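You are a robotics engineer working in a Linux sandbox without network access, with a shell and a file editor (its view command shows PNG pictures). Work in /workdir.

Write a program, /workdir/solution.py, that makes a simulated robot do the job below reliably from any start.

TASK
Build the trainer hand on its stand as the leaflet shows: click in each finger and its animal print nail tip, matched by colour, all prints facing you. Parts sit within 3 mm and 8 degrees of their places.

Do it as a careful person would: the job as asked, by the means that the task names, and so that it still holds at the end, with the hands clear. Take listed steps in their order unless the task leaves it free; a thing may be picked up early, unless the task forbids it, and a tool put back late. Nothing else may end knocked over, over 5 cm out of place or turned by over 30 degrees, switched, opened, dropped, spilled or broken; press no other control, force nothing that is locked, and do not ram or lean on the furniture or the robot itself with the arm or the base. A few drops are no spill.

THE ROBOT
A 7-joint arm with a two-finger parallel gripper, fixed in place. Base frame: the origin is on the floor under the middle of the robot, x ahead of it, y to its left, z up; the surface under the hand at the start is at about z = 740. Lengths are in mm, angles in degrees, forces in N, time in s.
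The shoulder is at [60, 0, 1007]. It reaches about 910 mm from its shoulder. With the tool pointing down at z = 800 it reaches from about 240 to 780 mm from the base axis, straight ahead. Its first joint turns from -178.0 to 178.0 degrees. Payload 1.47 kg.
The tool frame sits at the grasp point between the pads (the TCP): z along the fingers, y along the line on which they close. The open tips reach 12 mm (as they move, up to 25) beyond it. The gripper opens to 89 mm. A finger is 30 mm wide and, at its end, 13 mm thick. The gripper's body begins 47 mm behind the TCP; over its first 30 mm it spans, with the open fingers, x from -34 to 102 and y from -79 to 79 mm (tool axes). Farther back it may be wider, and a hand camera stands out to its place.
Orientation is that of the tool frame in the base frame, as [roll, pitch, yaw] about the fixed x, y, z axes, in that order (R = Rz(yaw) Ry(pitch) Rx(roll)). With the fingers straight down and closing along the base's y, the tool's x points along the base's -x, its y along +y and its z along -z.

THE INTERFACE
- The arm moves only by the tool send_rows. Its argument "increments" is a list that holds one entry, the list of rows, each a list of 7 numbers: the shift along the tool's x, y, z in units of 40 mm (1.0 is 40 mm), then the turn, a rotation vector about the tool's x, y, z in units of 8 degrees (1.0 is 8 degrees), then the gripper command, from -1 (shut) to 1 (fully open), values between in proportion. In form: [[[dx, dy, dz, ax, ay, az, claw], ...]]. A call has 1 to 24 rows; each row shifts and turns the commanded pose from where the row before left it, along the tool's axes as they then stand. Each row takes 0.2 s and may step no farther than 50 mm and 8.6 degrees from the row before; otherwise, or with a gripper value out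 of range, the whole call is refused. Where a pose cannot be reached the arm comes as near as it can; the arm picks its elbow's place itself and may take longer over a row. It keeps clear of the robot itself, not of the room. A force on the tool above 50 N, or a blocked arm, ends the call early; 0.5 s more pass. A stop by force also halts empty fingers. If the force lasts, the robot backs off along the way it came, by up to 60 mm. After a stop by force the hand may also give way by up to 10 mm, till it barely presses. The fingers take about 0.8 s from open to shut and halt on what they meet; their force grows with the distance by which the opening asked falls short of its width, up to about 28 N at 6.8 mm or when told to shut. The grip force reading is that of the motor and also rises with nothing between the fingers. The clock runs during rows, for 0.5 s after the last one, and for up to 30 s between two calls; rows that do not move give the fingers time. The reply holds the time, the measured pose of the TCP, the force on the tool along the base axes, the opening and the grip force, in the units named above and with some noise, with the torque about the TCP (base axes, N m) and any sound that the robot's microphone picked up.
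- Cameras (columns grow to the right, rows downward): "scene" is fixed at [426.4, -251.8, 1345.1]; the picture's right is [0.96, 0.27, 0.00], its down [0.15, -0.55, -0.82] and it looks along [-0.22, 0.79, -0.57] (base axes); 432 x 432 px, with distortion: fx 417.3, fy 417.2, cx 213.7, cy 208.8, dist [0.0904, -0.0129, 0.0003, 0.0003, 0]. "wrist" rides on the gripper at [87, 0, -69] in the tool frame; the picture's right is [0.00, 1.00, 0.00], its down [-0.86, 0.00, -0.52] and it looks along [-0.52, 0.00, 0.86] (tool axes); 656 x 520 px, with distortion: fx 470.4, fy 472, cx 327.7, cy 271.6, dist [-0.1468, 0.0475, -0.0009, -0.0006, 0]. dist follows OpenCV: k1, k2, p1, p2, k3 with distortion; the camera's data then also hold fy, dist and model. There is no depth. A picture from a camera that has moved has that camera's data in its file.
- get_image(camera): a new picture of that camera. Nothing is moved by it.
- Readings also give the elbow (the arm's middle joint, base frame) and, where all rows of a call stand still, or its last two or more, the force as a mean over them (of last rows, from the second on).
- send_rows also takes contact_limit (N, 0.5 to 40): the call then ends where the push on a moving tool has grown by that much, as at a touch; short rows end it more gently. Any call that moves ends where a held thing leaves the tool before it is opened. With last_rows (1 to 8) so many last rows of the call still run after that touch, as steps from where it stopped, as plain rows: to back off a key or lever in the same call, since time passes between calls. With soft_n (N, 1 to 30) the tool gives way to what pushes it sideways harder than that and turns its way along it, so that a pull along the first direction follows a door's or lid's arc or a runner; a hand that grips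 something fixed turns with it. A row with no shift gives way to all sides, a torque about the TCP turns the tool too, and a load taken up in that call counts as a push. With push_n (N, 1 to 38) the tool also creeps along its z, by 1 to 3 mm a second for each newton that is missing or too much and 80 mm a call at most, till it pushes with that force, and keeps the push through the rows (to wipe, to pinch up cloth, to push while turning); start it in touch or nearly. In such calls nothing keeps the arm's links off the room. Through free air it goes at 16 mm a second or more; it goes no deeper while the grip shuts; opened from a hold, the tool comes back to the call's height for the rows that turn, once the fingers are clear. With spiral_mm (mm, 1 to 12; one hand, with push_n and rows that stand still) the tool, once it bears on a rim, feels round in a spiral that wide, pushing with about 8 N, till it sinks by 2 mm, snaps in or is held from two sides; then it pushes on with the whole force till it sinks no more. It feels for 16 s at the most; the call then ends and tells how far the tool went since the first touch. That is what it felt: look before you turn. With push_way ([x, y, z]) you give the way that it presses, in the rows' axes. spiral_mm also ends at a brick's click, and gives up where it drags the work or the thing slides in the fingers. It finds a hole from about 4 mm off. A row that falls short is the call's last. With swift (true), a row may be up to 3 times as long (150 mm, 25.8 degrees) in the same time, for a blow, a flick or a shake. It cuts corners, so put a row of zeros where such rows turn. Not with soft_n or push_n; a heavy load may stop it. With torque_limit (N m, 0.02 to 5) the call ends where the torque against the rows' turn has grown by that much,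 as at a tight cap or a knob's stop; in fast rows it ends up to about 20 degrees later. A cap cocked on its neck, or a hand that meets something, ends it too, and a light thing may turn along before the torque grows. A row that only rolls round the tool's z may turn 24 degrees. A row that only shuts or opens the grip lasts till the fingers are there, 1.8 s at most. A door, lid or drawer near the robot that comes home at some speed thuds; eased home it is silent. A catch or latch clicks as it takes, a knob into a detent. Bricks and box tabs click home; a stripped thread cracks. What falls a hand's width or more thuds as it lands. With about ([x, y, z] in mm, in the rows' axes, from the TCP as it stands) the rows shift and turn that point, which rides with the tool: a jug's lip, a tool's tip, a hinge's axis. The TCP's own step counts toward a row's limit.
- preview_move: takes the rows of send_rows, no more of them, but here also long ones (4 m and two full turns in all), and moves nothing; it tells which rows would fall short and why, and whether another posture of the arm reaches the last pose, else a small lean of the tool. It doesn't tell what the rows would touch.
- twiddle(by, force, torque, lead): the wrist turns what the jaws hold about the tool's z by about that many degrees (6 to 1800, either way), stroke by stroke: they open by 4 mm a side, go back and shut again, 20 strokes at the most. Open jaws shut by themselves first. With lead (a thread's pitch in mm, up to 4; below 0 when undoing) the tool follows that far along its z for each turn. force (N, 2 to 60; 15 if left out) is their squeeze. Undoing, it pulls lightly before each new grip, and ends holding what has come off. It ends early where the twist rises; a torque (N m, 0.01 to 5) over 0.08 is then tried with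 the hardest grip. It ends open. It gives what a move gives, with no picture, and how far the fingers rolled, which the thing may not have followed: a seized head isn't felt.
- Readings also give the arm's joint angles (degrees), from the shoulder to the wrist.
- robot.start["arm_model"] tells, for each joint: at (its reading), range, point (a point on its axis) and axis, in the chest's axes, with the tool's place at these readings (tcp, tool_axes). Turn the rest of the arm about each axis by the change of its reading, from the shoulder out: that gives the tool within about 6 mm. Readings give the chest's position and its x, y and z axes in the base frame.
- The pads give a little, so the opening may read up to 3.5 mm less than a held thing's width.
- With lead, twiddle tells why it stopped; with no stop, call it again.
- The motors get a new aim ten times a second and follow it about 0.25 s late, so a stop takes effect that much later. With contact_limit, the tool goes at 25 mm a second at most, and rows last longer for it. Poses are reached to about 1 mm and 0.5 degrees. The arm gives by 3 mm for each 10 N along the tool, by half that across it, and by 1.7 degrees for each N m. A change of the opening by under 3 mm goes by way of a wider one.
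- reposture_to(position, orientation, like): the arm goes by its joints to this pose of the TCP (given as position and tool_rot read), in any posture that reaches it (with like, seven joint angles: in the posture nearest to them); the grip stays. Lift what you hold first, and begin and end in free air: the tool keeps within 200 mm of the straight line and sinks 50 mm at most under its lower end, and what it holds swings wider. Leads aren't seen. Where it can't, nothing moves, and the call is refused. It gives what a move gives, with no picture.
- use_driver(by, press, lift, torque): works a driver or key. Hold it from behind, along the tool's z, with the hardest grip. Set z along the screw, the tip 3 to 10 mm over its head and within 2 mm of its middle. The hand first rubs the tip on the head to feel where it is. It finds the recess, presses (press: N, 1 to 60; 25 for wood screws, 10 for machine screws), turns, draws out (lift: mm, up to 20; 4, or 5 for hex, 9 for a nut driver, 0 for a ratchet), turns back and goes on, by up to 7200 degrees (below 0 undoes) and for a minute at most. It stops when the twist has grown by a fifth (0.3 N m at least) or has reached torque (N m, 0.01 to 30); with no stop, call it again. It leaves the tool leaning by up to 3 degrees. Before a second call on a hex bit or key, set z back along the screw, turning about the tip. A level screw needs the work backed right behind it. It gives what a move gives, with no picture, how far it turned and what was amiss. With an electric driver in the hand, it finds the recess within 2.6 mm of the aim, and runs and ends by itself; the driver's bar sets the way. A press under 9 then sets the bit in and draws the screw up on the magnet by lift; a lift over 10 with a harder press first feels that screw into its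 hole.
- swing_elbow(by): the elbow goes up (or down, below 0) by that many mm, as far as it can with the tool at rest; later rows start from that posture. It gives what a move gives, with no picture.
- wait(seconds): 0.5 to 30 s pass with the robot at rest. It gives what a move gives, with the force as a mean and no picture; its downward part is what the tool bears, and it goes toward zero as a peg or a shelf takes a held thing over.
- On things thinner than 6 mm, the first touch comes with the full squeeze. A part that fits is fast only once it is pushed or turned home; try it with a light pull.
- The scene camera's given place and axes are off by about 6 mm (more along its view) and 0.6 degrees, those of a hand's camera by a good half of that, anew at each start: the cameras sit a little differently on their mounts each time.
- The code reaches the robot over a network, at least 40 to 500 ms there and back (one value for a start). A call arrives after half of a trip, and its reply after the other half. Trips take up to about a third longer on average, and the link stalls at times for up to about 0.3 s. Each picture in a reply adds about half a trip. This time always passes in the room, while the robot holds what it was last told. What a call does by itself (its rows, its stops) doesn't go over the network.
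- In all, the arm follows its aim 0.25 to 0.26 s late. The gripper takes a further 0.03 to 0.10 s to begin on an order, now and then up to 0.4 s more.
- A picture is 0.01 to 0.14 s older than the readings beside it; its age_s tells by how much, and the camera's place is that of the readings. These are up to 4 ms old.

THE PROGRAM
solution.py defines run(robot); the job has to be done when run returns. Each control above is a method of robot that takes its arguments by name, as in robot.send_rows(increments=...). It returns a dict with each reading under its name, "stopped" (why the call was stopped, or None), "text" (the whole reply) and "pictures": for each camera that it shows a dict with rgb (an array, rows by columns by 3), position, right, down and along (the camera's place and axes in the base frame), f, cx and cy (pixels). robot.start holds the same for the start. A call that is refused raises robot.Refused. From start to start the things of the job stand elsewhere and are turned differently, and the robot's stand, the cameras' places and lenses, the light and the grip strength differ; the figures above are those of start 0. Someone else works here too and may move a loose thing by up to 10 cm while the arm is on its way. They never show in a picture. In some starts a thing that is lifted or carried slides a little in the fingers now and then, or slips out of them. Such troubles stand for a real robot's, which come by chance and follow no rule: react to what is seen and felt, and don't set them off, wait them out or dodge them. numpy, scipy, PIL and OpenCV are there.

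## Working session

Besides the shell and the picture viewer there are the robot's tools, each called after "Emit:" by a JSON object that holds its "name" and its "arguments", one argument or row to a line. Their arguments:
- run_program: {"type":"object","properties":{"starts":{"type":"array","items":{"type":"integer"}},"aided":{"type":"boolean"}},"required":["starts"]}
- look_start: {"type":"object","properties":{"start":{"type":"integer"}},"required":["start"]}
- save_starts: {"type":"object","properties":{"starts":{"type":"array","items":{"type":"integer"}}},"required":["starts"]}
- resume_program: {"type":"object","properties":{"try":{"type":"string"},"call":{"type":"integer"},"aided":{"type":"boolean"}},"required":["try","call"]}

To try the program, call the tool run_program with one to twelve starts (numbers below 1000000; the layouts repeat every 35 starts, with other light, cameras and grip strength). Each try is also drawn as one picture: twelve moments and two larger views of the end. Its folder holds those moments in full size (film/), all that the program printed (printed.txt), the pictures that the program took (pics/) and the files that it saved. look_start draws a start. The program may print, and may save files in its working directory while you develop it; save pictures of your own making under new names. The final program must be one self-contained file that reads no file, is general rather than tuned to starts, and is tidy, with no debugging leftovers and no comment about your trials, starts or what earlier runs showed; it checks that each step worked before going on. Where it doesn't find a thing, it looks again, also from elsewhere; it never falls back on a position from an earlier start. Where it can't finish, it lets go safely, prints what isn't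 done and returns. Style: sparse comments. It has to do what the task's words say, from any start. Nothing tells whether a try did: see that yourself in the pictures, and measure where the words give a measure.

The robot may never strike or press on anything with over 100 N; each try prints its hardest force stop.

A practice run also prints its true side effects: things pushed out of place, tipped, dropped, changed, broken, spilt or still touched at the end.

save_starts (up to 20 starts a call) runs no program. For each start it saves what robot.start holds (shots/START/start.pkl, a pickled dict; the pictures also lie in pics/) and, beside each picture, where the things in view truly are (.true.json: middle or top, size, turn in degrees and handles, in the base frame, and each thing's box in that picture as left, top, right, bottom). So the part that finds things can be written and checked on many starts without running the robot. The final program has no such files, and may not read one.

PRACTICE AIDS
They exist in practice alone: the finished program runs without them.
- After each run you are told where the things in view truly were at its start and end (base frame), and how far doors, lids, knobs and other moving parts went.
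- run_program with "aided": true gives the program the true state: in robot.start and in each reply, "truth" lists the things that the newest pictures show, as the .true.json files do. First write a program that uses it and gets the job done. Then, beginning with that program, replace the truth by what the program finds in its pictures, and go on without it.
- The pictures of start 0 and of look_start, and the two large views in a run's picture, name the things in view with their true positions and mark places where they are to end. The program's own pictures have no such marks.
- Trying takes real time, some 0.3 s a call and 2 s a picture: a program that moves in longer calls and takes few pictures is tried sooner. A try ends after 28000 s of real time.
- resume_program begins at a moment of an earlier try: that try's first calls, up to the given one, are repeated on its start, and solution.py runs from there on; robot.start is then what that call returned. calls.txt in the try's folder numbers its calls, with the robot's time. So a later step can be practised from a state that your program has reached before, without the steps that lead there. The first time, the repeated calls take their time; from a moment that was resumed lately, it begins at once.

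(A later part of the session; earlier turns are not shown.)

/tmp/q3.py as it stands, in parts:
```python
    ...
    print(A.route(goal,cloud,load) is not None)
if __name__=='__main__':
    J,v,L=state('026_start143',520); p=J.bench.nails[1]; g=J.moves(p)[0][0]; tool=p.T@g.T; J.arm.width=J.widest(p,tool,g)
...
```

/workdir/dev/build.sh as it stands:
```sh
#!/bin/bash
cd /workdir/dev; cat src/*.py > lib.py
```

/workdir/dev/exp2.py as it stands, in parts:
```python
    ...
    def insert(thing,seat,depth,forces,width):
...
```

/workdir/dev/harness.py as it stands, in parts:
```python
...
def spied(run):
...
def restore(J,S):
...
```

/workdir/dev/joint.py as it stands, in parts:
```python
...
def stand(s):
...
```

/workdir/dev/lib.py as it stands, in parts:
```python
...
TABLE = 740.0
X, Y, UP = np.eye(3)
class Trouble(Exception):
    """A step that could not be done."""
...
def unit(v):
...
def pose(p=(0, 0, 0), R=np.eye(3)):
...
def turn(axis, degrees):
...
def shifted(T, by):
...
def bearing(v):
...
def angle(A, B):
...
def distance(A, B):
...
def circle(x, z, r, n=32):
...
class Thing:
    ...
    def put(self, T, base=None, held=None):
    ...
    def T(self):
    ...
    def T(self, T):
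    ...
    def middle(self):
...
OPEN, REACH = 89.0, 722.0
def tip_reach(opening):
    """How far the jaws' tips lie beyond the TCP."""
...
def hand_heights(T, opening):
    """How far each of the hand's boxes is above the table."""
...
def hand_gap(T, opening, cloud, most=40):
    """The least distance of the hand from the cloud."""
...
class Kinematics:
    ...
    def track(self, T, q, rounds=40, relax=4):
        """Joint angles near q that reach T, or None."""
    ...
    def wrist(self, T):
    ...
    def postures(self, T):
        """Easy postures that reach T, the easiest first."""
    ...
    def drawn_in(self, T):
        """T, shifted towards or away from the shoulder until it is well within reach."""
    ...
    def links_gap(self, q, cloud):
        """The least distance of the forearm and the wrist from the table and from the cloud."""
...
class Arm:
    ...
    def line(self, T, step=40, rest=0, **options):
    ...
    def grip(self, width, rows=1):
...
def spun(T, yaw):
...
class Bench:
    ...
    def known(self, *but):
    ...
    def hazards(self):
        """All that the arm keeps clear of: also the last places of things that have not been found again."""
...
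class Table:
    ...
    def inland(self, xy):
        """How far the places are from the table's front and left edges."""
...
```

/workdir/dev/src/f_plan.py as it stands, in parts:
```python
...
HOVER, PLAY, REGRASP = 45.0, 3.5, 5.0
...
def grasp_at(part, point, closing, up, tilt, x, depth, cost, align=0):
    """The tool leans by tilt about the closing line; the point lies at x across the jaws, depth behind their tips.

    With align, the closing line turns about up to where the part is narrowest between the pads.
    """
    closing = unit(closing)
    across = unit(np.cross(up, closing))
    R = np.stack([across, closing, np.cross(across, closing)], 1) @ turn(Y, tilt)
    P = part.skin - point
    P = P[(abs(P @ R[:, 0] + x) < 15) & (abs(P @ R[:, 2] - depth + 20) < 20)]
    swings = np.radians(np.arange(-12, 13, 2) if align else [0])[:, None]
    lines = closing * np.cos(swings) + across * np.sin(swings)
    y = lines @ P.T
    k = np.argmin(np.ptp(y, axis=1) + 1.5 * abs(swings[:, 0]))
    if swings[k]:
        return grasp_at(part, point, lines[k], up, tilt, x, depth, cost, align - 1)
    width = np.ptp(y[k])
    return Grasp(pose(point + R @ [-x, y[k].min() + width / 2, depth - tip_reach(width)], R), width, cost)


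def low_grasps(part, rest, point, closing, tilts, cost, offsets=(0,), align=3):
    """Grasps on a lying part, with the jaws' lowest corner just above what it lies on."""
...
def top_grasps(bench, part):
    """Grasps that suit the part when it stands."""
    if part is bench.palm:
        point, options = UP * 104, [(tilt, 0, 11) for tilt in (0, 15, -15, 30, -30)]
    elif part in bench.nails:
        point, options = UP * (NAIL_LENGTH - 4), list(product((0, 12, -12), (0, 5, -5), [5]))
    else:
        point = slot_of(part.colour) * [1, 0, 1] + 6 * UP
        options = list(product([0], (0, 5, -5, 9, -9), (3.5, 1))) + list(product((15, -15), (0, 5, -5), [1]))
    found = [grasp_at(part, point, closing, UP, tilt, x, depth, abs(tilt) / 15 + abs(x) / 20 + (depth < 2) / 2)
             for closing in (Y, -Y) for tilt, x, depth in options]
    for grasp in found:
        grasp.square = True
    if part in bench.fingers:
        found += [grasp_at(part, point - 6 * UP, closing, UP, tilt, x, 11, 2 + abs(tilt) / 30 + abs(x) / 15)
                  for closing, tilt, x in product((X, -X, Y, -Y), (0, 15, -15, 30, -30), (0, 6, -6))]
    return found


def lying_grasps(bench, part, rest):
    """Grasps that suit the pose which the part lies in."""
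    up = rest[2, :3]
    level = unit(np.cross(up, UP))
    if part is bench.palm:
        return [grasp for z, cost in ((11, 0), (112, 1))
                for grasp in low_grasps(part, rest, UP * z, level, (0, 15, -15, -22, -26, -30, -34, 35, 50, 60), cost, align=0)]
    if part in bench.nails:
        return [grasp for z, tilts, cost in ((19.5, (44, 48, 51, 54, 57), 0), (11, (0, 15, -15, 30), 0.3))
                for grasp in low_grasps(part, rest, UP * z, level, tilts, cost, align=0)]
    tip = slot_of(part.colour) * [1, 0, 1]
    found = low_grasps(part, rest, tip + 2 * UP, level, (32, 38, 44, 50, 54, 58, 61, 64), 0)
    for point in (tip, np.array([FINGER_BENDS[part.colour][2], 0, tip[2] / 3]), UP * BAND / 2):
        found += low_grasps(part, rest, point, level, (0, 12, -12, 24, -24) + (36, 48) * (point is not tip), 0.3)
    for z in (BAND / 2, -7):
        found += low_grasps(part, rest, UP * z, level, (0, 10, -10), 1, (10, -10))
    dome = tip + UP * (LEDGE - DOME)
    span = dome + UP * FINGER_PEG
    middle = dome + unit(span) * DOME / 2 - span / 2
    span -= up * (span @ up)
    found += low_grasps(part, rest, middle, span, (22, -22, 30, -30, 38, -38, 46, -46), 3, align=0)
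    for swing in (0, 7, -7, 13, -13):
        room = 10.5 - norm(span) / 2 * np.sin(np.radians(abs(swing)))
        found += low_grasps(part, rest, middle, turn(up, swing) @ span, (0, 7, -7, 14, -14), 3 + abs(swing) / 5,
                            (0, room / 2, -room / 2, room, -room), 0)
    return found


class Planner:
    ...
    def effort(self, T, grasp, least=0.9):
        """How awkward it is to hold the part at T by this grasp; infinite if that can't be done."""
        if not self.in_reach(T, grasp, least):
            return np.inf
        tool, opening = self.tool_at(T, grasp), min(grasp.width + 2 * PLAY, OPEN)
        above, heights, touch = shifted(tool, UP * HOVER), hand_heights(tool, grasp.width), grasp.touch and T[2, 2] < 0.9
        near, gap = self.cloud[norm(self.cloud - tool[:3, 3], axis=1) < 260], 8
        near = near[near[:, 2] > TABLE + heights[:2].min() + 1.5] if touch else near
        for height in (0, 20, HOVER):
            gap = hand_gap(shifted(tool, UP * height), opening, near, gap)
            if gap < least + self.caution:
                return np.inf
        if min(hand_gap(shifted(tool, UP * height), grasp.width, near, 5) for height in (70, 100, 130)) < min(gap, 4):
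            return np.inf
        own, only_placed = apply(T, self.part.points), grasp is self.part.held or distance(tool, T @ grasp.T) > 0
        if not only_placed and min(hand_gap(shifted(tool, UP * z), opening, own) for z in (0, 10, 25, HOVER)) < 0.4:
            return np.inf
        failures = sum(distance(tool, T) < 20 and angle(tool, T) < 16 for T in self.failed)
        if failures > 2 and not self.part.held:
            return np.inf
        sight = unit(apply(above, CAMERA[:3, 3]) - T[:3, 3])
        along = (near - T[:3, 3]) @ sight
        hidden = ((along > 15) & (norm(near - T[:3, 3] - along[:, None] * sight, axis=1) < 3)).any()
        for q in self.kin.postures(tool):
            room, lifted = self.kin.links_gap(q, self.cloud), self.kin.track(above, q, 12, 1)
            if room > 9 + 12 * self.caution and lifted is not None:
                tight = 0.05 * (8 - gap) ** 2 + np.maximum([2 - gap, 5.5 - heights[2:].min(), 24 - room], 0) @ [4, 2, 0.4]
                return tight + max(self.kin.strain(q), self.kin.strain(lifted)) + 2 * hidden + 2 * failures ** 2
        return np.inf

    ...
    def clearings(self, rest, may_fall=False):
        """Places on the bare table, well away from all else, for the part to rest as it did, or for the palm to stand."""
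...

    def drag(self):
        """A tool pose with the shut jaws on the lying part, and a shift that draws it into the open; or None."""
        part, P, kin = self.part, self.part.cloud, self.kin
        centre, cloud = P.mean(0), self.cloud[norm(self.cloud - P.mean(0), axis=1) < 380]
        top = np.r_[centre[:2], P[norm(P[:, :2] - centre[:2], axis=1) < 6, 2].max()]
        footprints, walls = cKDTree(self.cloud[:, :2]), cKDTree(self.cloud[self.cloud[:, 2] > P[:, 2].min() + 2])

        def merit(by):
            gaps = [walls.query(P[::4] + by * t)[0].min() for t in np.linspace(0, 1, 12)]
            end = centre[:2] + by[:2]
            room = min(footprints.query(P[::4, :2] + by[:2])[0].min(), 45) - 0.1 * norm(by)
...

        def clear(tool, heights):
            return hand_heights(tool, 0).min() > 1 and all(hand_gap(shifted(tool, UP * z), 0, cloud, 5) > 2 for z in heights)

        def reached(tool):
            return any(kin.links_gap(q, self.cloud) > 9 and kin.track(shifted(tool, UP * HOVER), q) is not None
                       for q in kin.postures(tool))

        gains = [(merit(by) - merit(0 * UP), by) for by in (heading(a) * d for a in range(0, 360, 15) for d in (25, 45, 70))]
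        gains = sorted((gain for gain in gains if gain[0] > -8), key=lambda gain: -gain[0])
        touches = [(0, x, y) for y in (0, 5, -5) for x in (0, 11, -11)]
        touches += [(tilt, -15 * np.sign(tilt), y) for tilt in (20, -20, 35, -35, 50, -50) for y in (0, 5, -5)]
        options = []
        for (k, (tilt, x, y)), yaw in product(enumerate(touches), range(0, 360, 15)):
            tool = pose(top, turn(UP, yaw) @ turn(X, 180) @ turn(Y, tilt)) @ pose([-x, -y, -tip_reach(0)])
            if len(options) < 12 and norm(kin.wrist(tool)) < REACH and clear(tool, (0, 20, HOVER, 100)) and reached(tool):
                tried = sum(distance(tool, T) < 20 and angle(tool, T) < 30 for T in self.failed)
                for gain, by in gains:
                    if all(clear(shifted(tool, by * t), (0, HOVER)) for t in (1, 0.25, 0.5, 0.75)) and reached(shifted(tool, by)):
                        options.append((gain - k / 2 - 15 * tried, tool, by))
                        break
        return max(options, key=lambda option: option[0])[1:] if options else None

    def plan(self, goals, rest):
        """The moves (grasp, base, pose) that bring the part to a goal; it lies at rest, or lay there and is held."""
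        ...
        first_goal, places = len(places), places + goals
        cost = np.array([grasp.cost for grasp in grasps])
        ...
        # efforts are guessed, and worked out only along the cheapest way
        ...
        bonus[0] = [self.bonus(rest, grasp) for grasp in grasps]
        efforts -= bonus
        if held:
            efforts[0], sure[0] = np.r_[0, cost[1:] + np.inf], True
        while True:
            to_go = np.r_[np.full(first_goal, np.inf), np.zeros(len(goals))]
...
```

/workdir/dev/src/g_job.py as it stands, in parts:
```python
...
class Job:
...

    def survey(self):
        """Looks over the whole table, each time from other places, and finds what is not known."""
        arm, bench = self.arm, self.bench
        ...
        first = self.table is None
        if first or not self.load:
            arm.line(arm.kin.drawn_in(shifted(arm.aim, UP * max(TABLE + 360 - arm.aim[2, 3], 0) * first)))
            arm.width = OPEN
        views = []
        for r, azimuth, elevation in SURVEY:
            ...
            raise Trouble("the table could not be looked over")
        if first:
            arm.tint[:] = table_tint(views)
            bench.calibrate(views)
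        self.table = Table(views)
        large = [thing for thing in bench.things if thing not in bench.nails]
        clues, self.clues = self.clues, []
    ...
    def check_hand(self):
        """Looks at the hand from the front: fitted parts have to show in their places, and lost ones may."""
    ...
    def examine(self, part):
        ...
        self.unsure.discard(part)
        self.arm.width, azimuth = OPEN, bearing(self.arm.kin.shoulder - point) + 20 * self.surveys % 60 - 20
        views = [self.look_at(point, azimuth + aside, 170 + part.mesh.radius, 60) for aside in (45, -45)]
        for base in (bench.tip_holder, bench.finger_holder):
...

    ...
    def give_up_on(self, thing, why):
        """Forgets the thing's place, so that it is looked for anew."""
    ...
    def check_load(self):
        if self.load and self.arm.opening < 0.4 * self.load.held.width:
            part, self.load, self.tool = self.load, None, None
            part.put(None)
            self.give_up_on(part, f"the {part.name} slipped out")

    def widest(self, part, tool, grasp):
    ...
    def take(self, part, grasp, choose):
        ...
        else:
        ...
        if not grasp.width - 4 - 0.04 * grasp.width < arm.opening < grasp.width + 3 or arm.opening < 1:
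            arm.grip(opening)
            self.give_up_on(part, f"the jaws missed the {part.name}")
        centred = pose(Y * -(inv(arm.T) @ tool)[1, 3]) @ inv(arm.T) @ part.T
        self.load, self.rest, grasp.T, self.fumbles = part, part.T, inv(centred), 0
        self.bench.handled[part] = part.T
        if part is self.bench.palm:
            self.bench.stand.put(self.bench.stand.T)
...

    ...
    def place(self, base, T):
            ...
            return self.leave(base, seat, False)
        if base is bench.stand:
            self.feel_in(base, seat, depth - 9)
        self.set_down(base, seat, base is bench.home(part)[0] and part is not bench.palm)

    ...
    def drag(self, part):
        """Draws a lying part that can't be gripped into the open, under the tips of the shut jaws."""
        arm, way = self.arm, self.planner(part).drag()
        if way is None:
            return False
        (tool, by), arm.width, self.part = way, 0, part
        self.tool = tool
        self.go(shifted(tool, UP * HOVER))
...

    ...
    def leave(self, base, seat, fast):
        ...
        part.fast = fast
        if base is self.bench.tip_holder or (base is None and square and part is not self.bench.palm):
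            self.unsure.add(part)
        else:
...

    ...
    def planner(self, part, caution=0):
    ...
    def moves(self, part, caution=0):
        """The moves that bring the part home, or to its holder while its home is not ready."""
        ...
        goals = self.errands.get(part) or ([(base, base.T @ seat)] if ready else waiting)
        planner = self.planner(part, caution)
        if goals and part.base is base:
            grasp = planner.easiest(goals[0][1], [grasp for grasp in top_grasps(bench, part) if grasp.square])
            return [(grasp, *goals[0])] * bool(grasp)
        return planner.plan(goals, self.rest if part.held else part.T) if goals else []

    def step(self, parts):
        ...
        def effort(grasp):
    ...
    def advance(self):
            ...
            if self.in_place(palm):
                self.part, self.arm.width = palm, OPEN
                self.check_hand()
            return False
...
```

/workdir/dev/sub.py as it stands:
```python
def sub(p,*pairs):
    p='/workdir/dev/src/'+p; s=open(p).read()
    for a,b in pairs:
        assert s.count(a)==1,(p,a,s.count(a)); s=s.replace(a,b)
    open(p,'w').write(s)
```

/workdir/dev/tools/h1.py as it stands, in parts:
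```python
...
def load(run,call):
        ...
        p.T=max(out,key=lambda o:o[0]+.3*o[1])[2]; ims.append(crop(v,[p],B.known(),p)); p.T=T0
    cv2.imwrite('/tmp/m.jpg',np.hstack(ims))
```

View /workdir/runs/026_start145/pics/1131_wrist.png

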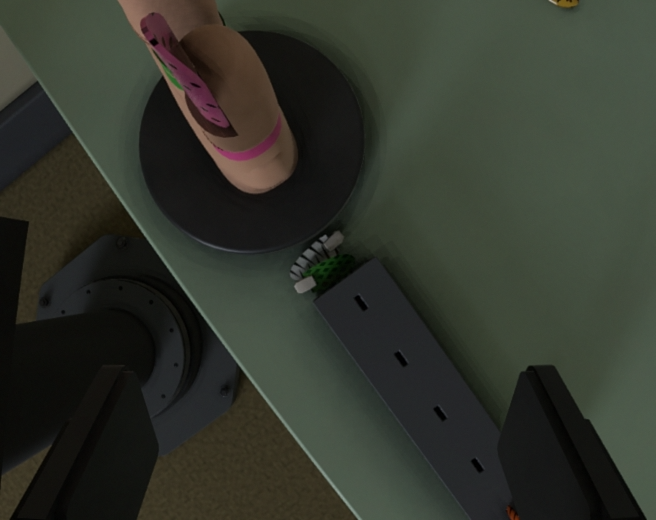

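```bash
cd /workdir/dev; rm -rf /tmp/src_026; cp -r src /tmp/src_026; cat > /tmp/e.py <<'EOF'
from sub import sub
sub('f_plan.py',
('''    if part in bench.nails:
        return [grasp for z, tilts, cost in ((19.5, (44, 48, 51, 54, 57), 0), (11, (0, 15, -15, 30), 0.3))
''','''    if part in bench.nails and face_up(rest):
        tilts = [0] + [side * tilt for tilt in (18, 30, 37, 45, 52, 58) for side in (1, -1)]
        return low_grasps(part, rest, np.array([0, -0.5, 11]), np.cross(level, up), tilts, 0, align=0)
    if part in bench.nails:
        return [grasp for z, tilts, cost in ((19.5, (44, 48, 51, 54, 57), 0), (11, (0, 15, -15, 30), 0.3))
'''),
('''def lying_grasps(bench, part, rest):
    """Grasps that suit the pose which the part lies in."""
''','''def face_up(T):
    return T[2, 1] < -0.85


def lying_grasps(bench, part, rest):
    """Grasps that suit the pose which the part lies in; a nail tip with its print up only has a hold at its ends."""
'''),
('''            if room > 9 + 12 * self.caution and lifted is not None:
''','''            if room > 9 + 12 * self.caution and lifted is not None and self.kin.postures(above):
'''),
('''    def drag(self):
        """A tool pose with the shut jaws on the lying part, and a shift that draws it into the open; or None."""
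''','''    def flips(self):
        """Poses on edge, just over a clearing, from which a nail tip falls on its print."""
        prone = self.part.rests[0]
        grasps = lying_grasps(self.bench, self.part, prone)[1:10:5]
        places = [T for _, T in self.clearings(prone, True) if any(self.effort(T, grasp) < 3 for grasp in grasps)]
        return [(None, shifted(spun(T, side * 85), UP * 30)) for T in places for side in (1, -1)]

    def drag(self):
        """A tool pose and an opening with a jaw's tip on the lying part, and a shift that draws it into the open."""
'''),
('''        def clear(tool, heights):
            return hand_heights(tool, 0).min() > 1 and all(hand_gap(shifted(tool, UP * z), 0, cloud, 5) > 2 for z in heights)

        def reached(tool):
            return any(kin.links_gap(q, self.cloud) > 9 and kin.track(shifted(tool, UP * HOVER), q) is not None
                       for q in kin.postures(tool))
''','''        def clear(tool, opening, heights):
            gaps = (hand_gap(shifted(tool, UP * z), opening, cloud, 8) - 4 * (z > 30) for z in heights)
            return hand_heights(tool, opening).min() > 1 and all(gap > 2 for gap in gaps)

        def reached(tool):
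            return any(kin.links_gap(q, self.cloud) > 9 for q in kin.postures(tool)) and kin.postures(shifted(tool, UP * HOVER))
'''),
('''        touches = [(0, x, y) for y in (0, 5, -5) for x in (0, 11, -11)]
        touches += [(tilt, -15 * np.sign(tilt), y) for tilt in (20, -20, 35, -35, 50, -50) for y in (0, 5, -5)]
        options = []
        for (k, (tilt, x, y)), yaw in product(enumerate(touches), range(0, 360, 15)):
            tool = pose(top, turn(UP, yaw) @ turn(X, 180) @ turn(Y, tilt)) @ pose([-x, -y, -tip_reach(0)])
            if len(options) < 12 and norm(kin.wrist(tool)) < REACH and clear(tool, (0, 20, HOVER, 100)) and reached(tool):
                tried = sum(distance(tool, T) < 20 and angle(tool, T) < 30 for T in self.failed)
                for gain, by in gains:
                    if all(clear(shifted(tool, by * t), (0, HOVER)) for t in (1, 0.25, 0.5, 0.75)) and reached(shifted(tool, by)):
                        options.append((gain - k / 2 - 15 * tried, tool, by))
                        break
''','''        touches = [(0, 0, 0, x, y) for y in (0, 5, -5) for x in (0, 11, -11)]
        touches += [(0, 0, tilt, -14 * np.sign(tilt), y) for tilt in (20, -20, 35, -35, 50, -50) for y in (0, 4, -4)]
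        touches += [(70, side * roll, tilt, -14 * np.sign(tilt), side * 41)
                    for roll, tilt, side in product((10, 20), (0, 20, -20, 35, -35), (1, -1))]
        options = []
        for (k, (opening, roll, tilt, x, y)), yaw in product(enumerate(touches), range(0, 360, 15)):
            R = turn(UP, yaw) @ turn(X, 180 + roll) @ turn(Y, tilt)
            tool = pose(top - R @ [x, y, tip_reach(opening)], R)
            if len(options) > 11 or norm(kin.wrist(tool)) > REACH:
                continue
            if clear(tool, opening, (0, 20, HOVER, 75, 105, 135)) and reached(tool):
                tried = sum(distance(tool, T) < 20 and angle(tool, T) < 30 for T in self.failed)
                for gain, by in gains:
                    way = (clear(shifted(tool, by * t), opening, (0, HOVER)) for t in (1, 0.25, 0.5, 0.75))
                    if all(way) and reached(shifted(tool, by)):
                        options.append((gain - k / 2 - 15 * tried, tool, opening, by))
                        break
'''),
('''        efforts -= bonus
''','''        efforts -= bonus
        if part in bench.nails and goals[0][0] in bench.fingers:
            efforts[first_goal:, [not grasp.square for grasp in grasps]] = np.inf
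'''))
sub('g_job.py',
('''    def survey(self):
''','''    def open_wide(self):
        """Clears the camera's view of the jaws, first rising till there is room for that."""
        arm = self.arm
        for _ in range(4):
            if hand_gap(arm.aim, OPEN, self.bench.hazards()) < 12:
                arm.line(shifted(arm.aim, UP * 40), 20)
        arm.width = OPEN

    def survey(self):
'''),
('''        if first or not self.load:
            arm.line(arm.kin.drawn_in(shifted(arm.aim, UP * max(TABLE + 360 - arm.aim[2, 3], 0) * first)))
            arm.width = OPEN
''','''        if first:
            arm.line(arm.kin.drawn_in(shifted(arm.aim, UP * max(TABLE + 360 - arm.aim[2, 3], 0))))
        if not self.load:
            self.open_wide()
'''),
('''        self.arm.width, azimuth = OPEN, bearing(self.arm.kin.shoulder - point) + 20 * self.surveys % 60 - 20
''','''        self.open_wide()
        azimuth = bearing(self.arm.kin.shoulder - point) + 20 * self.surveys % 60 - 20
'''),
('''        if self.load and self.arm.opening < 0.4 * self.load.held.width:
            part, self.load, self.tool = self.load, None, None
            part.put(None)
            self.give_up_on(part, f"the {part.name} slipped out")
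''','''        part, opening = self.load, self.arm.opening
        if part and opening < 1.2:
            self.load = self.tool = None
            part.put(None)
            self.give_up_on(part, f"the {part.name} slipped out")
        if part and opening < 0.4 * part.held.width:
            part.held.width, self.fumbles = opening, max(self.fumbles, 2)
            raise Trouble(f"the {part.name} turned in the jaws")
'''),
('''            arm.grip(opening)
            self.give_up_on(part, f"the jaws missed the {part.name}")
''','''            arm.grip(opening)
            if grasp.touch:
                self.unsure.add(part)
                raise Trouble(f"the jaws found no hold on the {part.name}")
            self.give_up_on(part, f"the jaws missed the {part.name}")
'''),
('''        if base is bench.stand:
            self.feel_in''','''        if part in bench.nails and not base and abs(T[2, 0]) > 0.9:
            return self.leave(base, seat, False)
        if base is bench.stand:
            self.feel_in'''),
('''        """Draws a lying part that can't be gripped into the open, under the tips of the shut jaws."""
''','''        """Draws a lying part that can't be gripped into the open, under the tip of a jaw."""
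'''),
('''        (tool, by), arm.width, self.part = way, 0, part
''','''        (tool, arm.width, by), self.part = way, part
'''),
('''        if base is self.bench.tip_holder or (base is None and square and part is not self.bench.palm):
''','''        if base is self.bench.tip_holder or (base is None and (square or part in self.nails) and part is not self.bench.palm):
'''),
('''        planner = self.planner(part, caution)
''','''        planner, rest = self.planner(part, caution), self.rest if part.held else part.T
        if part in self.nails and face_up(rest):
            goals = planner.flips()
'''),
('''        return planner.plan(goals, self.rest if part.held else part.T) if goals else []
''','''        return planner.plan(goals, rest) if goals else []
'''),
('''                self.part, self.arm.width = palm, OPEN
                self.check_hand()''','''                self.part = palm
                self.open_wide()
                self.check_hand()'''))
EOF
/tmp/py /tmp/e.py; ./build.sh; cat > /tmp/q6.py <<'EOF'
import sys; sys.path.insert(0,'/tmp')
from q3 import *
seen=set()
for run in sorted(glob.glob('/workdir/runs/026_*')):
    run=run.split('/')[-1]; L=spied(run); r=Rb(); r.start=L[0][2]; J=Job(r)
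    for f in sorted(glob.glob(f'/workdir/runs/{run}/state*.pkl'),key=lambda f:int(f.split('state')[-1][:-4])):
        S=pickle.load(open(f,'rb'))
        if S['load']: continue
        restore(J,S); J.failed=[]; B=J.bench
        for p in B.nails:
            if p.T is None or p.base or p.held: continue
            key=(run,p.name,tuple((p.middle[:2]/15).round()),face_up(p.T))
            if key in seen: continue
            seen.add(key); t0=time.time(); m=J.moves(p); t1=time.time()
            s=[('%s t%d w%.0f'%(b.name[:6] if b else 'flip' if abs(T[2,0])>.9 else 'table',np.degrees(np.arccos(-(p.T@g.T)[2,2])),g.width)) for g,b,T in m]
            d=None if m else J.planner(p).drag()
            print(run[-3:],f.split('state')[-1][:-4],p.name[:5],p.middle.round(),'up' if face_up(p.T) else 'dn',s,'%.1fs'%(t1-t0),'' if m else ('DRAG',d and (d[1],d[2].round(),round(np.degrees(np.arccos(-d[0][2,2])))),'%.1fs'%(time.time()-t1)),flush=True)
EOF
/tmp/py /tmp/q6.py
```

```text
140 263 leopa [222. 351. 742.] dn ['table t0 w14', 'tip ho t57 w14', 'thumb t89 w4'] 2.4s 
140 293 leopa [302. 429. 742.] dn ['tip ho t57 w14', 'thumb t92 w4'] 1.6s Traceback (most recent call last):
  File "/tmp/q6.py", line 14, in <module>
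    seen.add(key); t0=time.time(); m=J.moves(p); t1=time.time()
                                     ~~~~~~~^^^
  File "/workdir/dev/lib.py", line 1945, in moves
    goals = planner.flips()
  File "/workdir/dev/lib.py", line 1393, in flips
    grasps = lying_grasps(self.bench, self.part, prone)[1:10:5]
             ~~~~~~~~~~~~^^^^^^^^^^^^^^^^^^^^^^^^^^^^^^
  File "/workdir/dev/lib.py", line 1290, in lying_grasps
    for grasp in low_grasps(part, rest, UP * z, level, tilts, cost, align=0)]
                 ~~~~~~~~~~^^^^^^^^^^^^^^^^^^^^^^^^^^^^^^^^^^^^^^^^^^^^^^^^^
  File "/workdir/dev/lib.py", line 1248, in low_grasps
    grasp = grasp_at(part, point, side * closing, up, tilt, x + offset, depth, cost + abs(offset) / 10, align)
  File "/workdir/dev/lib.py", line 1231, in grasp_at
    k = np.argmin(np.ptp(y, axis=1) + 1.5 * abs(swings[:, 0]))
                  ~~~~~~^^^^^^^^^^^
    return _methods._ptp(a, axis=axis, out=out, **kwargs)
           ~~~~~~~~~~~~~^^^^^^^^^^^^^^^^^^^^^^^^^^^^^^^^^
    umr_maximum(a, axis, None, out, keepdims),
    ~~~~~~~~~~~^^^^^^^^^^^^^^^^^^^^^^^^^^^^^^
ValueError: zero-size array to reduction operation maximum which has no identity
```

```bash
cd /workdir/dev; cat > /tmp/e.py <<'EOF'
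from sub import sub
sub('f_plan.py',
('''        prone = self.part.rests[0]
''','''        prone = shifted(self.part.rests[0], UP * TABLE)
'''),
('''    P = P[(abs(P @ R[:, 0] + x) < 15) & (abs(P @ R[:, 2] - depth + 20) < 20)]
''','''    between_pads = (abs(P @ R[:, 0] + x) < 15) & (abs(P @ R[:, 2] - depth + 20) < 20)
    P = P[between_pads] if between_pads.any() else P
'''))
EOF
/tmp/py /tmp/e.py; ./build.sh; timeout 560 /tmp/py /tmp/q6.py
```

```text
140 263 leopa [222. 351. 742.] dn ['table t0 w14', 'tip ho t57 w14', 'thumb t89 w4'] 2.4s 
140 293 leopa [302. 429. 742.] dn ['tip ho t57 w14', 'thumb t92 w4'] 1.4s 
140 325 leopa [159. 370. 742.] up [] 3.6s ('DRAG', None, '7.6s')
140 332 leopa [161. 370. 742.] dn [] 0.3s ('DRAG', None, '4.7s')
140 386 leopa [ 53. 568. 743.] dn ['tip ho t57 w14', 'thumb t92 w4'] 1.0s 
140 516 zebra [323. 390. 741.] dn ['tip ho t57 w14', 'index  t88 w3'] 2.4s 
140 522 zebra [323. 390. 742.] up ['flip t30 w36'] 4.0s 
140 561 zebra [316. 389. 742.] up ['flip t30 w36'] 3.9s 
140 705 zebra [307. 388. 742.] up ['flip t30 w36'] 4.1s 
140 784 zebra [307. 391. 741.] dn ['tip ho t57 w14', 'index  t84 w3'] 1.7s 
140 1059 leopa [744. 189. 742.] dn [] 0.3s ('DRAG', None, '2.0s')
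140 1155 snake [291. 491. 741.] dn ['table t30 w14', 'tip ho t57 w14', 'ring f t88 w3'] 2.2s 
140 1188 snake [291. 490. 741.] up ['flip t37 w36'] 4.0s 
140 1513 tiger [263. 382. 742.] dn ['tip ho t57 w14', 'middle t90 w3'] 2.4s 
140 1634 tiger [236. 325. 741.] dn [] 0.5s ('DRAG', None, '2.6s')
140 1667 tiger [237. 326. 740.] up ['flip t30 w36'] 3.2s 
140 1682 snake [290. 465. 740.] up ['flip t58 w36'] 3.9s 
140 1708 snake [261. 570. 741.] up [] 2.9s ('DRAG', None, '3.5s')
140 1784 tiger [237. 349. 740.] up ['table t0 w36', 'flip t30 w36'] 2.6s 
140 1802 tiger [231. 374. 740.] up ['flip t30 w36'] 2.6s 
140 1825 tiger [237. 353. 740.] up ['flip t30 w36'] 2.7s 
140 1834 tiger [249. 332. 740.] up ['flip t30 w36'] 2.6s 
140 1853 tiger [230. 352. 740.] up ['flip t52 w36'] 3.2s 
140 1868 tiger [251. 341. 740.] up ['flip t30 w36'] 2.7s 
141 311 leopa [412. 375. 742.] dn ['tip ho t54 w14', 'thumb t90 w4'] 1.3s 
141 418 cheet [421. 339. 761.] dn [] 0.2s ('DRAG', (0, array([ 68., -18.,   0.]), 0), '1.9s')
141 457 zebra [557. 377. 742.] dn ['tip ho t51 w14', 'index  t88 w3'] 1.2s 
141 481 cheet [439. 351. 741.] dn [] 0.2s ('DRAG', (0, array([ 49., -49.,   0.]), 0), '1.8s')
141 518 zebra [517. 392. 742.] dn ['tip ho t57 w14', 'index  t93 w3'] 1.3s 
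141 616 snake [334. 379. 741.] dn ['tip ho t57 w14', 'ring f t90 w3'] 2.0s 
141 624 snake [334. 379. 741.] up ['flip t52 w36'] 3.2s 
141 699 snake [334. 392. 742.] dn ['tip ho t54 w14', 'ring f t87 w3'] 1.8s 
141 706 snake [335. 391. 741.] up ['flip t37 w36'] 4.0s 
141 834 tiger [299. 355. 742.] dn ['table t15 w14', 'tip ho t57 w14', 'middle t91 w3'] 4.5s 
141 864 tiger [206. 566. 743.] dn [] 1.0s ('DRAG', (0, array([ -6., -24.,   0.]), 0), '9.7s')
141 930 tiger [290. 588. 742.] dn [] 0.2s ('DRAG', None, '3.3s')
141 936 tiger [291. 587. 741.] up ['table t18 w36', 'flip t52 w36'] 3.6s 
141 954 cheet [488. 301. 742.] dn ['tip ho t57 w14', 'little t91 w3'] 1.5s 
141 1033 snake [354. 390. 740.] up ['flip t30 w36'] 2.6s 
141 1041 snake [322. 399. 741.] up [] 2.9s ('DRAG', (0, array([45.,  0.,  0.]), 35), '4.8s')
141 1052 snake [366. 398. 741.] up ['flip t37 w36'] 3.3s 
141 1278 tiger [226. 607. 741.] up ['flip t58 w36'] 3.1s 
143 347 leopa [434. 358. 742.] dn [] 1.4s ('DRAG', (0, array([ -0., -45.,   0.]), 0), '2.9s')
143 402 leopa [244. 439. 741.] dn [] 0.2s ('DRAG', None, '5.3s')
143 410 leopa [245. 439. 740.] up ['flip t52 w36'] 3.7s 
143 514 zebra [461. 311. 742.] dn [] 1.7s ('DRAG', None, '3.0s')
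143 547 zebra [531. 371. 740.] dn ['tip ho t57 w13', 'index  t87 w3'] 1.2s 
143 654 snake [373. 323. 742.] dn ['tip ho t54 w14', 'ring f t90 w3'] 1.5s 
143 660 snake [372. 323. 741.] up [] 3.4s ('DRAG', (0, array([ 68., -18.,   0.]), 50), '5.6s')
143 821 tiger [372. 305. 742.] dn ['tip ho t57 w14', 'middle t90 w3'] 1.9s 
143 905 tiger [373. 308. 745.] dn ['tip ho t57 w14', 'middle t85 w3'] 2.0s 
143 971 leopa [206. 462. 740.] up ['flip t52 w36'] 3.1s 
143 1042 snake [443. 312. 741.] up ['flip t30 w36'] 3.6s 
143 1166 snake [458. 319. 742.] up ['flip t37 w36'] 4.2s 
143 1201 tiger [373. 259. 742.] dn [] 0.3s ('DRAG', None, '4.0s')
145 262 leopa [525. 277. 742.] dn ['table t15 w14', 'tip ho t57 w14', 'thumb t93 w4'] 2.4s 
145 268 leopa [524. 277. 740.] up ['flip t30 w36'] 3.4s 
145 299 leopa [524. 278. 742.] up ['flip t30 w36'] 3.6s 
145 416 leopa [503. 374. 742.] dn ['tip ho t57 w14', 'thumb t90 w4'] 1.1s 
145 421 leopa [503. 375. 741.] up ['flip t30 w36'] 4.1s 
145 454 leopa [499. 380. 742.] up ['flip t30 w36'] 4.3s 
145 531 leopa [500. 386. 742.] up ['flip t30 w36'] 4.0s 
145 819 leopa [488. 395. 742.] dn ['tip ho t57 w14', 'thumb t92 w4'] 0.9s 
145 855 cheet [447. 271. 742.] dn ['table t54 w14', 'tip ho t57 w14', 'little t90 w3'] 5.6s 
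145 883 cheet [525. 311. 743.] dn ['tip ho t57 w14', 'little t94 w3'] 0.9s 
145 1026 zebra [374. 219. 742.] dn [] 0.3s ('DRAG', None, '7.1s')
145 1064 snake [381. 210. 742.] dn [] 0.3s ('DRAG', None, '7.2s')
145 1104 tiger [699.  23. 742.] up [] 3.4s ('DRAG', None, '1.6s')
145 1204 tiger [700.  22. 740.] up [] 3.4s ('DRAG', None, '1.3s')
145 1212 zebra [374. 219. 743.] up [] 2.9s ('DRAG', None, '7.3s')
145 1321 snake [380. 210. 742.] up [] 3.5s ('DRAG', None, '6.3s')
146 265 leopa [294. 442. 742.] dn ['table t44 w14', 'tip ho t57 w14', 'thumb t90 w4'] 1.6s 
146 369 zebra [321. 377. 741.] dn [] 0.5s ('DRAG', (0, array([-25.,   0.,   0.]), 0), '1.9s')
146 377 zebra [321. 376. 741.] up ['flip t37 w36'] 2.8s 
146 413 snake [313. 467. 742.] dn [] 0.3s ('DRAG', (0, array([45.,  0.,  0.]), 50), '6.0s')
146 454 tiger [336. 465. 741.] dn [] 0.3s ('DRAG', (0, array([45.,  0.,  0.]), 0), '4.5s')
146 462 tiger [335. 464. 741.] up [] 2.3s ('DRAG', (0, array([45.,  0.,  0.]), 0), '4.2s')
146 472 leopa [282. 420. 742.] dn ['table t15 w14', 'tip ho t57 w14', 'thumb t90 w4'] 1.8s 
146 479 leopa [311. 447. 742.] dn [] 0.2s ('DRAG', (0, array([ -6., -24.,   0.]), 20), '5.6s')
146 490 leopa [306. 424. 742.] dn ['tip ho t57 w14', 'thumb t83 w4'] 1.6s 
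146 548 leopa [330. 358. 742.] dn [] 0.2s ('DRAG', (0, array([-23., -39.,   0.]), 0), '1.8s')
146 566 leopa [318. 315. 742.] dn ['table t0 w13', 'tip ho t57 w13', 'thumb t87 w4'] 2.7s 
146 615 zebra [282. 398. 741.] up ['flip t52 w36'] 1.6s 
146 646 zebra [207. 424. 742.] dn ['table t15 w14', 'tip ho t57 w14', 'index  t92 w3'] 1.6s 
146 653 zebra [206. 424. 740.] up ['flip t58 w36'] 2.7s 
146 899 snake [302. 422. 741.] dn ['table t15 w14', 'tip ho t57 w14', 'ring f t92 w3'] 2.5s 
146 962 snake [427. 542. 742.] dn ['table t15 w14', 'tip ho t57 w14', 'ring f t92 w3'] 1.8s 
146 996 tiger [340. 462. 741.] up ['flip t37 w36'] 2.4s 
149 321 leopa [304. 391. 742.] dn ['table t44 w14', 'tip ho t57 w14', 'thumb t90 w4'] 2.1s 
149 417 leopa [145. 363. 742.] dn [] 0.3s ('DRAG', None, '6.2s')
149 425 leopa [145. 364. 741.] up [] 3.0s ('DRAG', None, '5.7s')
149 529 zebra [329. 338. 742.] dn ['tip ho t54 w14', 'index  t91 w3'] 1.3s 
149 536 zebra [329. 337. 742.] dn ['tip ho t54 w14', 'index  t90 w3'] 1.0s 
149 642 snake [260. 326. 742.] dn ['tip ho t57 w14', 'ring f t89 w3'] 1.2s 
149 650 snake [261. 326. 742.] up [] 3.3s ('DRAG', None, '6.1s')
149 730 tiger [277. 432. 742.] dn [] 0.2s ('DRAG', None, '8.4s')
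149 737 tiger [277. 432. 741.] up [] 2.4s ('DRAG', None, '7.4s')
149 754 leopa [109. 425. 741.] up [] 2.8s ('DRAG', (0, array([-18.,  68.,   0.]), 0), '1.7s')
149 950 snake [322. 346. 741.] up ['flip t45 w36'] 3.4s 
149 975 snake [312. 358. 741.] up ['table t52 w36', 'flip t58 w36'] 3.2s 
149 1138 snake [309. 312. 742.] dn [] 0.3s ('DRAG', (0, array([68., 18.,  0.]), 0), '1.9s')
149 1144 snake [308. 312. 741.] up [] 3.3s ('DRAG', (0, array([61., 35.,  0.]), 0), '1.8s')
149 1240 snake [377. 332. 741.] up ['flip t30 w36'] 3.4s 
```

```bash
cd /workdir/dev; cat > /tmp/q7.py <<'EOF'
import sys; sys.path.insert(0,'/tmp')
from q3 import *
CASES=[(140,332,'leo'),(140,1634,'tig'),(140,1708,'sna'),(141,930,'tig'),(143,402,'leo'),(143,514,'zeb'),(143,1201,'tig'),(145,1026,'zeb'),(145,1104,'tig'),(149,417,'leo'),(149,650,'sna'),(149,730,'tig')]
cache={}
def case(s,c,n):
    run='026_start%d'%s
    if run not in cache: r=Rb(); r.start=spied(run)[0][2]; cache[run]=Job(r)
    J=restore(cache[run],pickle.load(open(f'/workdir/runs/{run}/state{c}.pkl','rb'))); J.failed=[]
    return J,next(t for t in J.bench.nails if t.name.startswith(n))
def plot(J,p,size=400,k=1.0):
    im=np.full((size,size,3),255,np.uint8); t=J.table; c=p.middle[:2]
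    px=lambda xy:(np.stack([-(xy-c)@t.left,-(xy-c)@t.back],-1)*k+size/2).astype(int)
    for q in px(t.xy[t.bare]): cv2.circle(im,tuple(q),3,(200,235,200),-1)
    for q in px(J.bench.room[:,:2]): cv2.circle(im,tuple(q),1,(0,0,255),-1)
    for x in J.bench.known():
        P=x.cloud
        for q,z in zip(px(P[:,:2]),P[:,2]): cv2.circle(im,tuple(q),1,(255,0,0) if x is p else (0,int(min(z-740,200)),int(min(z-740,250))),-1)
    cv2.line(im,tuple(px(c)),tuple(px(c+unit(J.arm.kin.shoulder[:2]-c)*40)),(0,0,0)); return im
if __name__=='__main__':
    ims=[]
    for s,c,n in CASES:
        J,p=case(s,c,n); B=J.bench; P=J.planner(p)
        print(s,c,n,'inland %.0f r %.0f stand %.0f room %.0f'%(J.table.inland(p.middle[:2]),norm(p.middle[:2]-[60,0]),norm(p.middle[:2]-B.stand.T[:2,3]),cKDTree(B.room).query(p.cloud)[0].min()),C(why(P,p.T,g) for g in lying_grasps(B,p,p.T)))
        im=plot(J,p); cv2.putText(im,'%d %d'%(s,c),(5,20),0,.6,(0,0,0),2); ims.append(im)
    cv2.imwrite('/tmp/m.jpg',np.vstack([np.hstack(ims[i:i+4]) for i in range(0,12,4)]))
EOF
/tmp/py /tmp/q7.py
```

```text
140 332 leo inland 28 r 383 stand 90 room 3 {'hit stand b0': 6, 'hit stand b1': 6, 'noposture': 1, 'hit room b4': 1, 'hit palm b7': 2, 'hit palm b6': 1, 'hit palm b8': 1}
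140 1634 tig inland 51 r 370 stand 151 room 3 {'noposture': 6, 'hit room b4': 11, 'hit room b5': 1}
140 1708 sna inland 247 r 605 stand 145 room 2 {'hit finger h b0': 10, 'reach': 6, 'hit finger h b1': 7, 'low8': 3}
141 930 tig inland 276 r 632 stand 165 room 2 {'reach': 6, 'hit finger h b0': 9, 'hit finger h b1': 3}
143 402 leo inland 136 r 476 stand 100 room 3 {'hit palm b4': 5, 'hit stand b2': 4, 'hit palm b5': 4, 'hit palm b3': 4, 'hit palm b6': 1}
143 514 zeb inland 199 r 508 stand 152 room 2 {'above': 5, 'hit room b4': 7, 'noposture': 2, 'hit room b5': 3, 'ok': 1}
143 1201 tig inland 99 r 406 stand 139 room 3 {'hit tip hold b1': 9, 'hit tip hold b0': 9}
145 1026 zeb inland 74 r 383 stand 69 room 17 {'hit stand b1': 9, 'hit stand b0': 9}
145 1104 tig inland 161 r 639 stand 445 room 2 {'hit room b5': 5, 'hit room b4': 13, 'low8': 6, 'hit room b2': 2}
149 417 leo inland 62 r 373 stand 81 room 2 {'hit stand b1': 8, 'hit stand b0': 8, 'hit palm b6': 2}
149 650 sna inland 119 r 383 stand 84 room 2 {'hit palm b8': 1, 'hit stand b1': 3, 'hit palm b6': 2, 'hit palm b5': 1, 'hit stand b8': 1, 'noposture': 3, 'low8': 6, 'hit palm b10': 1, 'hit stand b0': 5, 'hit palm b4': 2, 'hit stand b2': 1}
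149 730 tig inland 207 r 484 stand 68 room 185 {'hit stand b1': 9, 'hit stand b0': 9}
```

```bash
cd /workdir/dev; sed -n 262,290p src/e_bench.py; sed -n 1,140p src/c_vision.py
```

```text
    @staticmethod
    def largest(mask):
        mask = cv2.morphologyEx(mask.astype(np.uint8), cv2.MORPH_OPEN, np.ones((3, 3)))
        _, labels, stats, _ = cv2.connectedComponentsWithStats(mask)
        return labels == 1 + stats[1:, cv2.CC_STAT_AREA].argmax() if len(stats) > 1 else labels < 0

    def obstacles(self, views, things):
        """Points on all that is not kit: it rises behind the last bare place, and a wall ends the table."""
        bare, seen = ground([(view, view.unexplained(things)) for view in views], self.xy)
        in_view = ground([(view, view.unexplained([])) for view in views], self.xy)[1]
        kit = cKDTree(np.vstack([t.cloud[:, :2] for t in things])).query(self.xy, distance_upper_bound=12)[0] < 12
        taken = ~(self.largest(bare) | kit | (in_view & ~seen))
        taken[:4] = False
        taken = cv2.morphologyEx(taken.astype(np.uint8), cv2.MORPH_OPEN, np.ones((3, 3))) > 0
        rows = np.arange(len(taken))[:, None]
        height = np.minimum(20 + 1.5 * CELL * (rows - np.maximum.accumulate(rows * ~taken)), 270)
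        some = np.zeros_like(taken)
        some[::2, ::2] = True
        some &= taken & (norm(self.xy, axis=2) < 1050) & (self.xy[..., 1] > -100)
        rim = some & (cv2.erode(taken.astype(np.uint8), np.ones((5, 5))) == 0)
        points = [np.c_[self.xy[some], TABLE + height[some]]]
        points += [np.c_[self.xy[rim & (height > z)], np.full((rim & (height > z)).sum(), TABLE + z)] for z in range(5, 270, 15)]
        wall = self.xy[0, -1] + np.arange(-300, 700, 25)[:, None] * self.back
        return np.vstack(points + [np.c_[wall, np.full(len(wall), TABLE + z)] for z in range(10, 700, 25)])


# ---------------------------------------------------------------- pictures

CAMERA = pose([86.8, 0, -69.5], turn(Y, -31.16) @ turn(UP, 90))


def looking(target, azimuth, elevation, away):
    """The tool pose from which the wrist camera looks at the target."""
    along = heading(azimuth) * np.cos(np.radians(elevation)) - UP * np.sin(np.radians(elevation))
    right = heading(azimuth + 90)
    return pose(target - along * away, np.stack([right, np.cross(along, right), along], 1)) @ inv(CAMERA)


def log_colours(rgb):
    """Log R/G, log B/G and log G."""
    log = np.log(cv2.GaussianBlur(rgb.astype(np.float32), (0, 0), 0.8) + 3)
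    return np.dstack([log[..., 0] - log[..., 1], log[..., 2] - log[..., 1], log[..., 1]])


def table_tint(views):
    """The log colour of the table, which is the greenest large thing in the views."""
    some = np.vstack([log_colours(view.rgb)[::4, ::4].reshape(-1, 3) for view in views])
    red = some @ [1, 0.2, 0]
    tint = np.median(some[red < np.percentile(red, 35)], 0)
    for _ in range(3):
        tint = np.median(some[(abs(red - tint @ [1, 0.2, 0]) < 0.04) & (abs(some[:, 1] - tint[1]) < 0.25)], 0)
    return tint


def label_pixels(rgb, tint):
    """Each pixel's material, judged against the table's colour."""
    a, blue, light = np.moveaxis(log_colours(rgb) - tint, -1, 0)
    red = a + 0.2 * blue
    neutral = (red > 0) & (red < 0.27) & (blue > -0.06)
    raw = np.log(cv2.GaussianBlur(rgb.mean(2, dtype=np.float32), (0, 0), 0.5) + 10)
    closed, opened = (cv2.morphologyEx(raw, way, np.ones((5, 5))) for way in (cv2.MORPH_CLOSE, cv2.MORPH_OPEN))
    striped = cv2.medianBlur(closed - opened, 3) > 0.25
    rules = [(TOP, (abs(red) < 0.06) & (abs(blue) < 0.22)), (GREEN, (red < -0.1) & (blue < -0.08)),
             (WHITE, neutral & ((light > -0.5) | striped)), (DARK, neutral), (PINK, (red > 0.45) & (blue > 0.17)),
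             (ORANGE, a > 0.54), (YELLOW, (a > 0.2) & (blue < -0.28)), (SKIN, (red > 0.27) & (blue < 0.2))]
    return np.select([hit for _, hit in rules], [label for label, _ in rules], OTHER).astype(np.uint8)


class View:
    """A picture of the wrist camera; mount is the error of that camera's given place."""

    def __init__(self, picture, opening, mount, tint):
        axes = np.stack([picture["right"], picture["down"], picture["along"]], 1)
        self.given = pose(picture["position"], Rotation.from_matrix(axes).as_matrix())
        self.tool, self.opening, self.mount, self.tint = self.given @ inv(CAMERA), opening, mount, tint
        self.f = np.array([picture["f"], picture.get("fy", picture["f"])])
        self.centre = np.array([picture["cx"], picture["cy"]])
        self.dist = np.array(picture.get("dist", np.zeros(5)), float)
        self.rgb = picture["rgb"]
        self.size = np.array(self.rgb.shape[1::-1])
        self.hand = jaws_mesh(opening)

    @cached_property
    def labels(self):
        return label_pixels(self.rgb, self.tint)

    @cached_property
    def image(self):
        """The picture with the table's brightness at 100 and the shadows opened up."""
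        return 200 * np.sqrt(cv2.GaussianBlur(self.rgb.astype(np.float32), (0, 0), 0.6) / np.exp(self.tint[2]))

    @property
    def T(self):
        return self.given @ self.mount

    def pixels(self, points):
        """Pixels of points given in the camera's frame."""
        x, y = np.moveaxis(points[..., :2] / np.maximum(points[..., 2:], 1), -1, 0)
        r = np.minimum(x * x + y * y, 1.5)
        k1, k2, p1, p2, k3 = self.dist.tolist()
        gain = 1 + r * (k1 + r * (k2 + r * k3))
        u = x * gain + 2 * p1 * x * y + p2 * (r + 2 * x * x)
        v = y * gain + p1 * (r + 2 * y * y) + 2 * p2 * x * y
        return np.stack([u, v], -1) * self.f + self.centre

    def project(self, points):
        return self.pixels(apply(inv(self.T), points))

    def inside(self, uv, margin=4):
        return ((uv > margin) & (uv < self.size - 1 - margin)).all(-1)

    def parent(self, thing):
        """The frame that the thing's pose is given in, seen from the camera."""
        return inv(self.T) @ self.tool if thing.held else inv(self.T)

    def silhouette(self, points, margin):
        mask = np.zeros(self.labels.shape, np.uint8)
        if points[:, 2].max() > 20:
            hull = cv2.convexHull(np.clip(self.pixels(points), -3000, 3000).astype(np.int32))
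            cv2.fillConvexPoly(mask, hull, 1)
            cv2.polylines(mask, [hull], True, 1, 2 * margin)
        return mask > 0

    def unexplained(self, things):
        """The labels, but for those of the jaws and of the given things."""
        labels = self.labels.copy()
        for box in self.hand.V.reshape(-1, 16, 3):
            labels[self.silhouette(apply(inv(self.T) @ self.tool, box), 5)] = UNKNOWN
        for thing in things:
            own = np.isin(self.labels, (DARK, WHITE)) if thing.main == DARK else self.labels != TOP
            labels[own & self.silhouette(apply(self.parent(thing) @ thing.T, thing.mesh.V), 2)] = UNKNOWN
        return labels

    def read(self, labels, points):
        """The labels at points given in the camera's frame."""
        uv = self.pixels(points)
        seen = self.inside(uv, 0) & (points[..., 2] > 20)
        uv = (uv * seen[..., None] + 0.5).astype(int)
        return np.where(seen, labels[uv[..., 1], uv[..., 0]], UNKNOWN)

    def cast(self, things, rays):
        """Depth, material and normal of what each ray meets first; material -1 is the background."""
        depth, material, normal = np.full(len(rays), np.inf), np.full(len(rays), -1), np.zeros((len(rays), 3))
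        bodies = [(t.mesh, self.parent(t) @ t.T) for t in things] + [(self.hand, inv(self.T) @ self.tool)]
        directions = unit(np.c_[rays, np.ones(len(rays))])
        for mesh, T in bodies:
            middle = apply(T, mesh.middle)
            if norm(np.cross(directions, middle), axis=1).min(initial=np.inf) > mesh.radius:
                continue
            face, z = mesh.cast(T, rays)
            first = z < depth
            depth[first], material[first] = z[first], mesh.material[face[first]]
            normal[first] = mesh.N[face[first]] @ T[:3, :3].T
        return depth, material, normal


def outline(view, thing, others, step):
    """Points on the thing's visible edges: in the camera's frame, as pixels, their normals, the materials beside them."""
    mesh, T = thing.mesh, view.parent(thing) @ thing.T
    front = mesh.facing(inv(T)[:3, 3])[mesh.sides]
    edges = mesh.edges[(front[:, 0] != front[:, 1]) | (mesh.sharp & front[:, 0])]
    A, B = apply(T, mesh.V[edges[:, 0]]), apply(T, mesh.V[edges[:, 1]])
    length = np.minimum(norm(view.pixels(A) - view.pixels(B), axis=1), 1000) + 1e-9
    total = np.cumsum(length)
    at = np.arange(step / 2, total[-1], step)
    k = np.searchsorted(total, at)
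```

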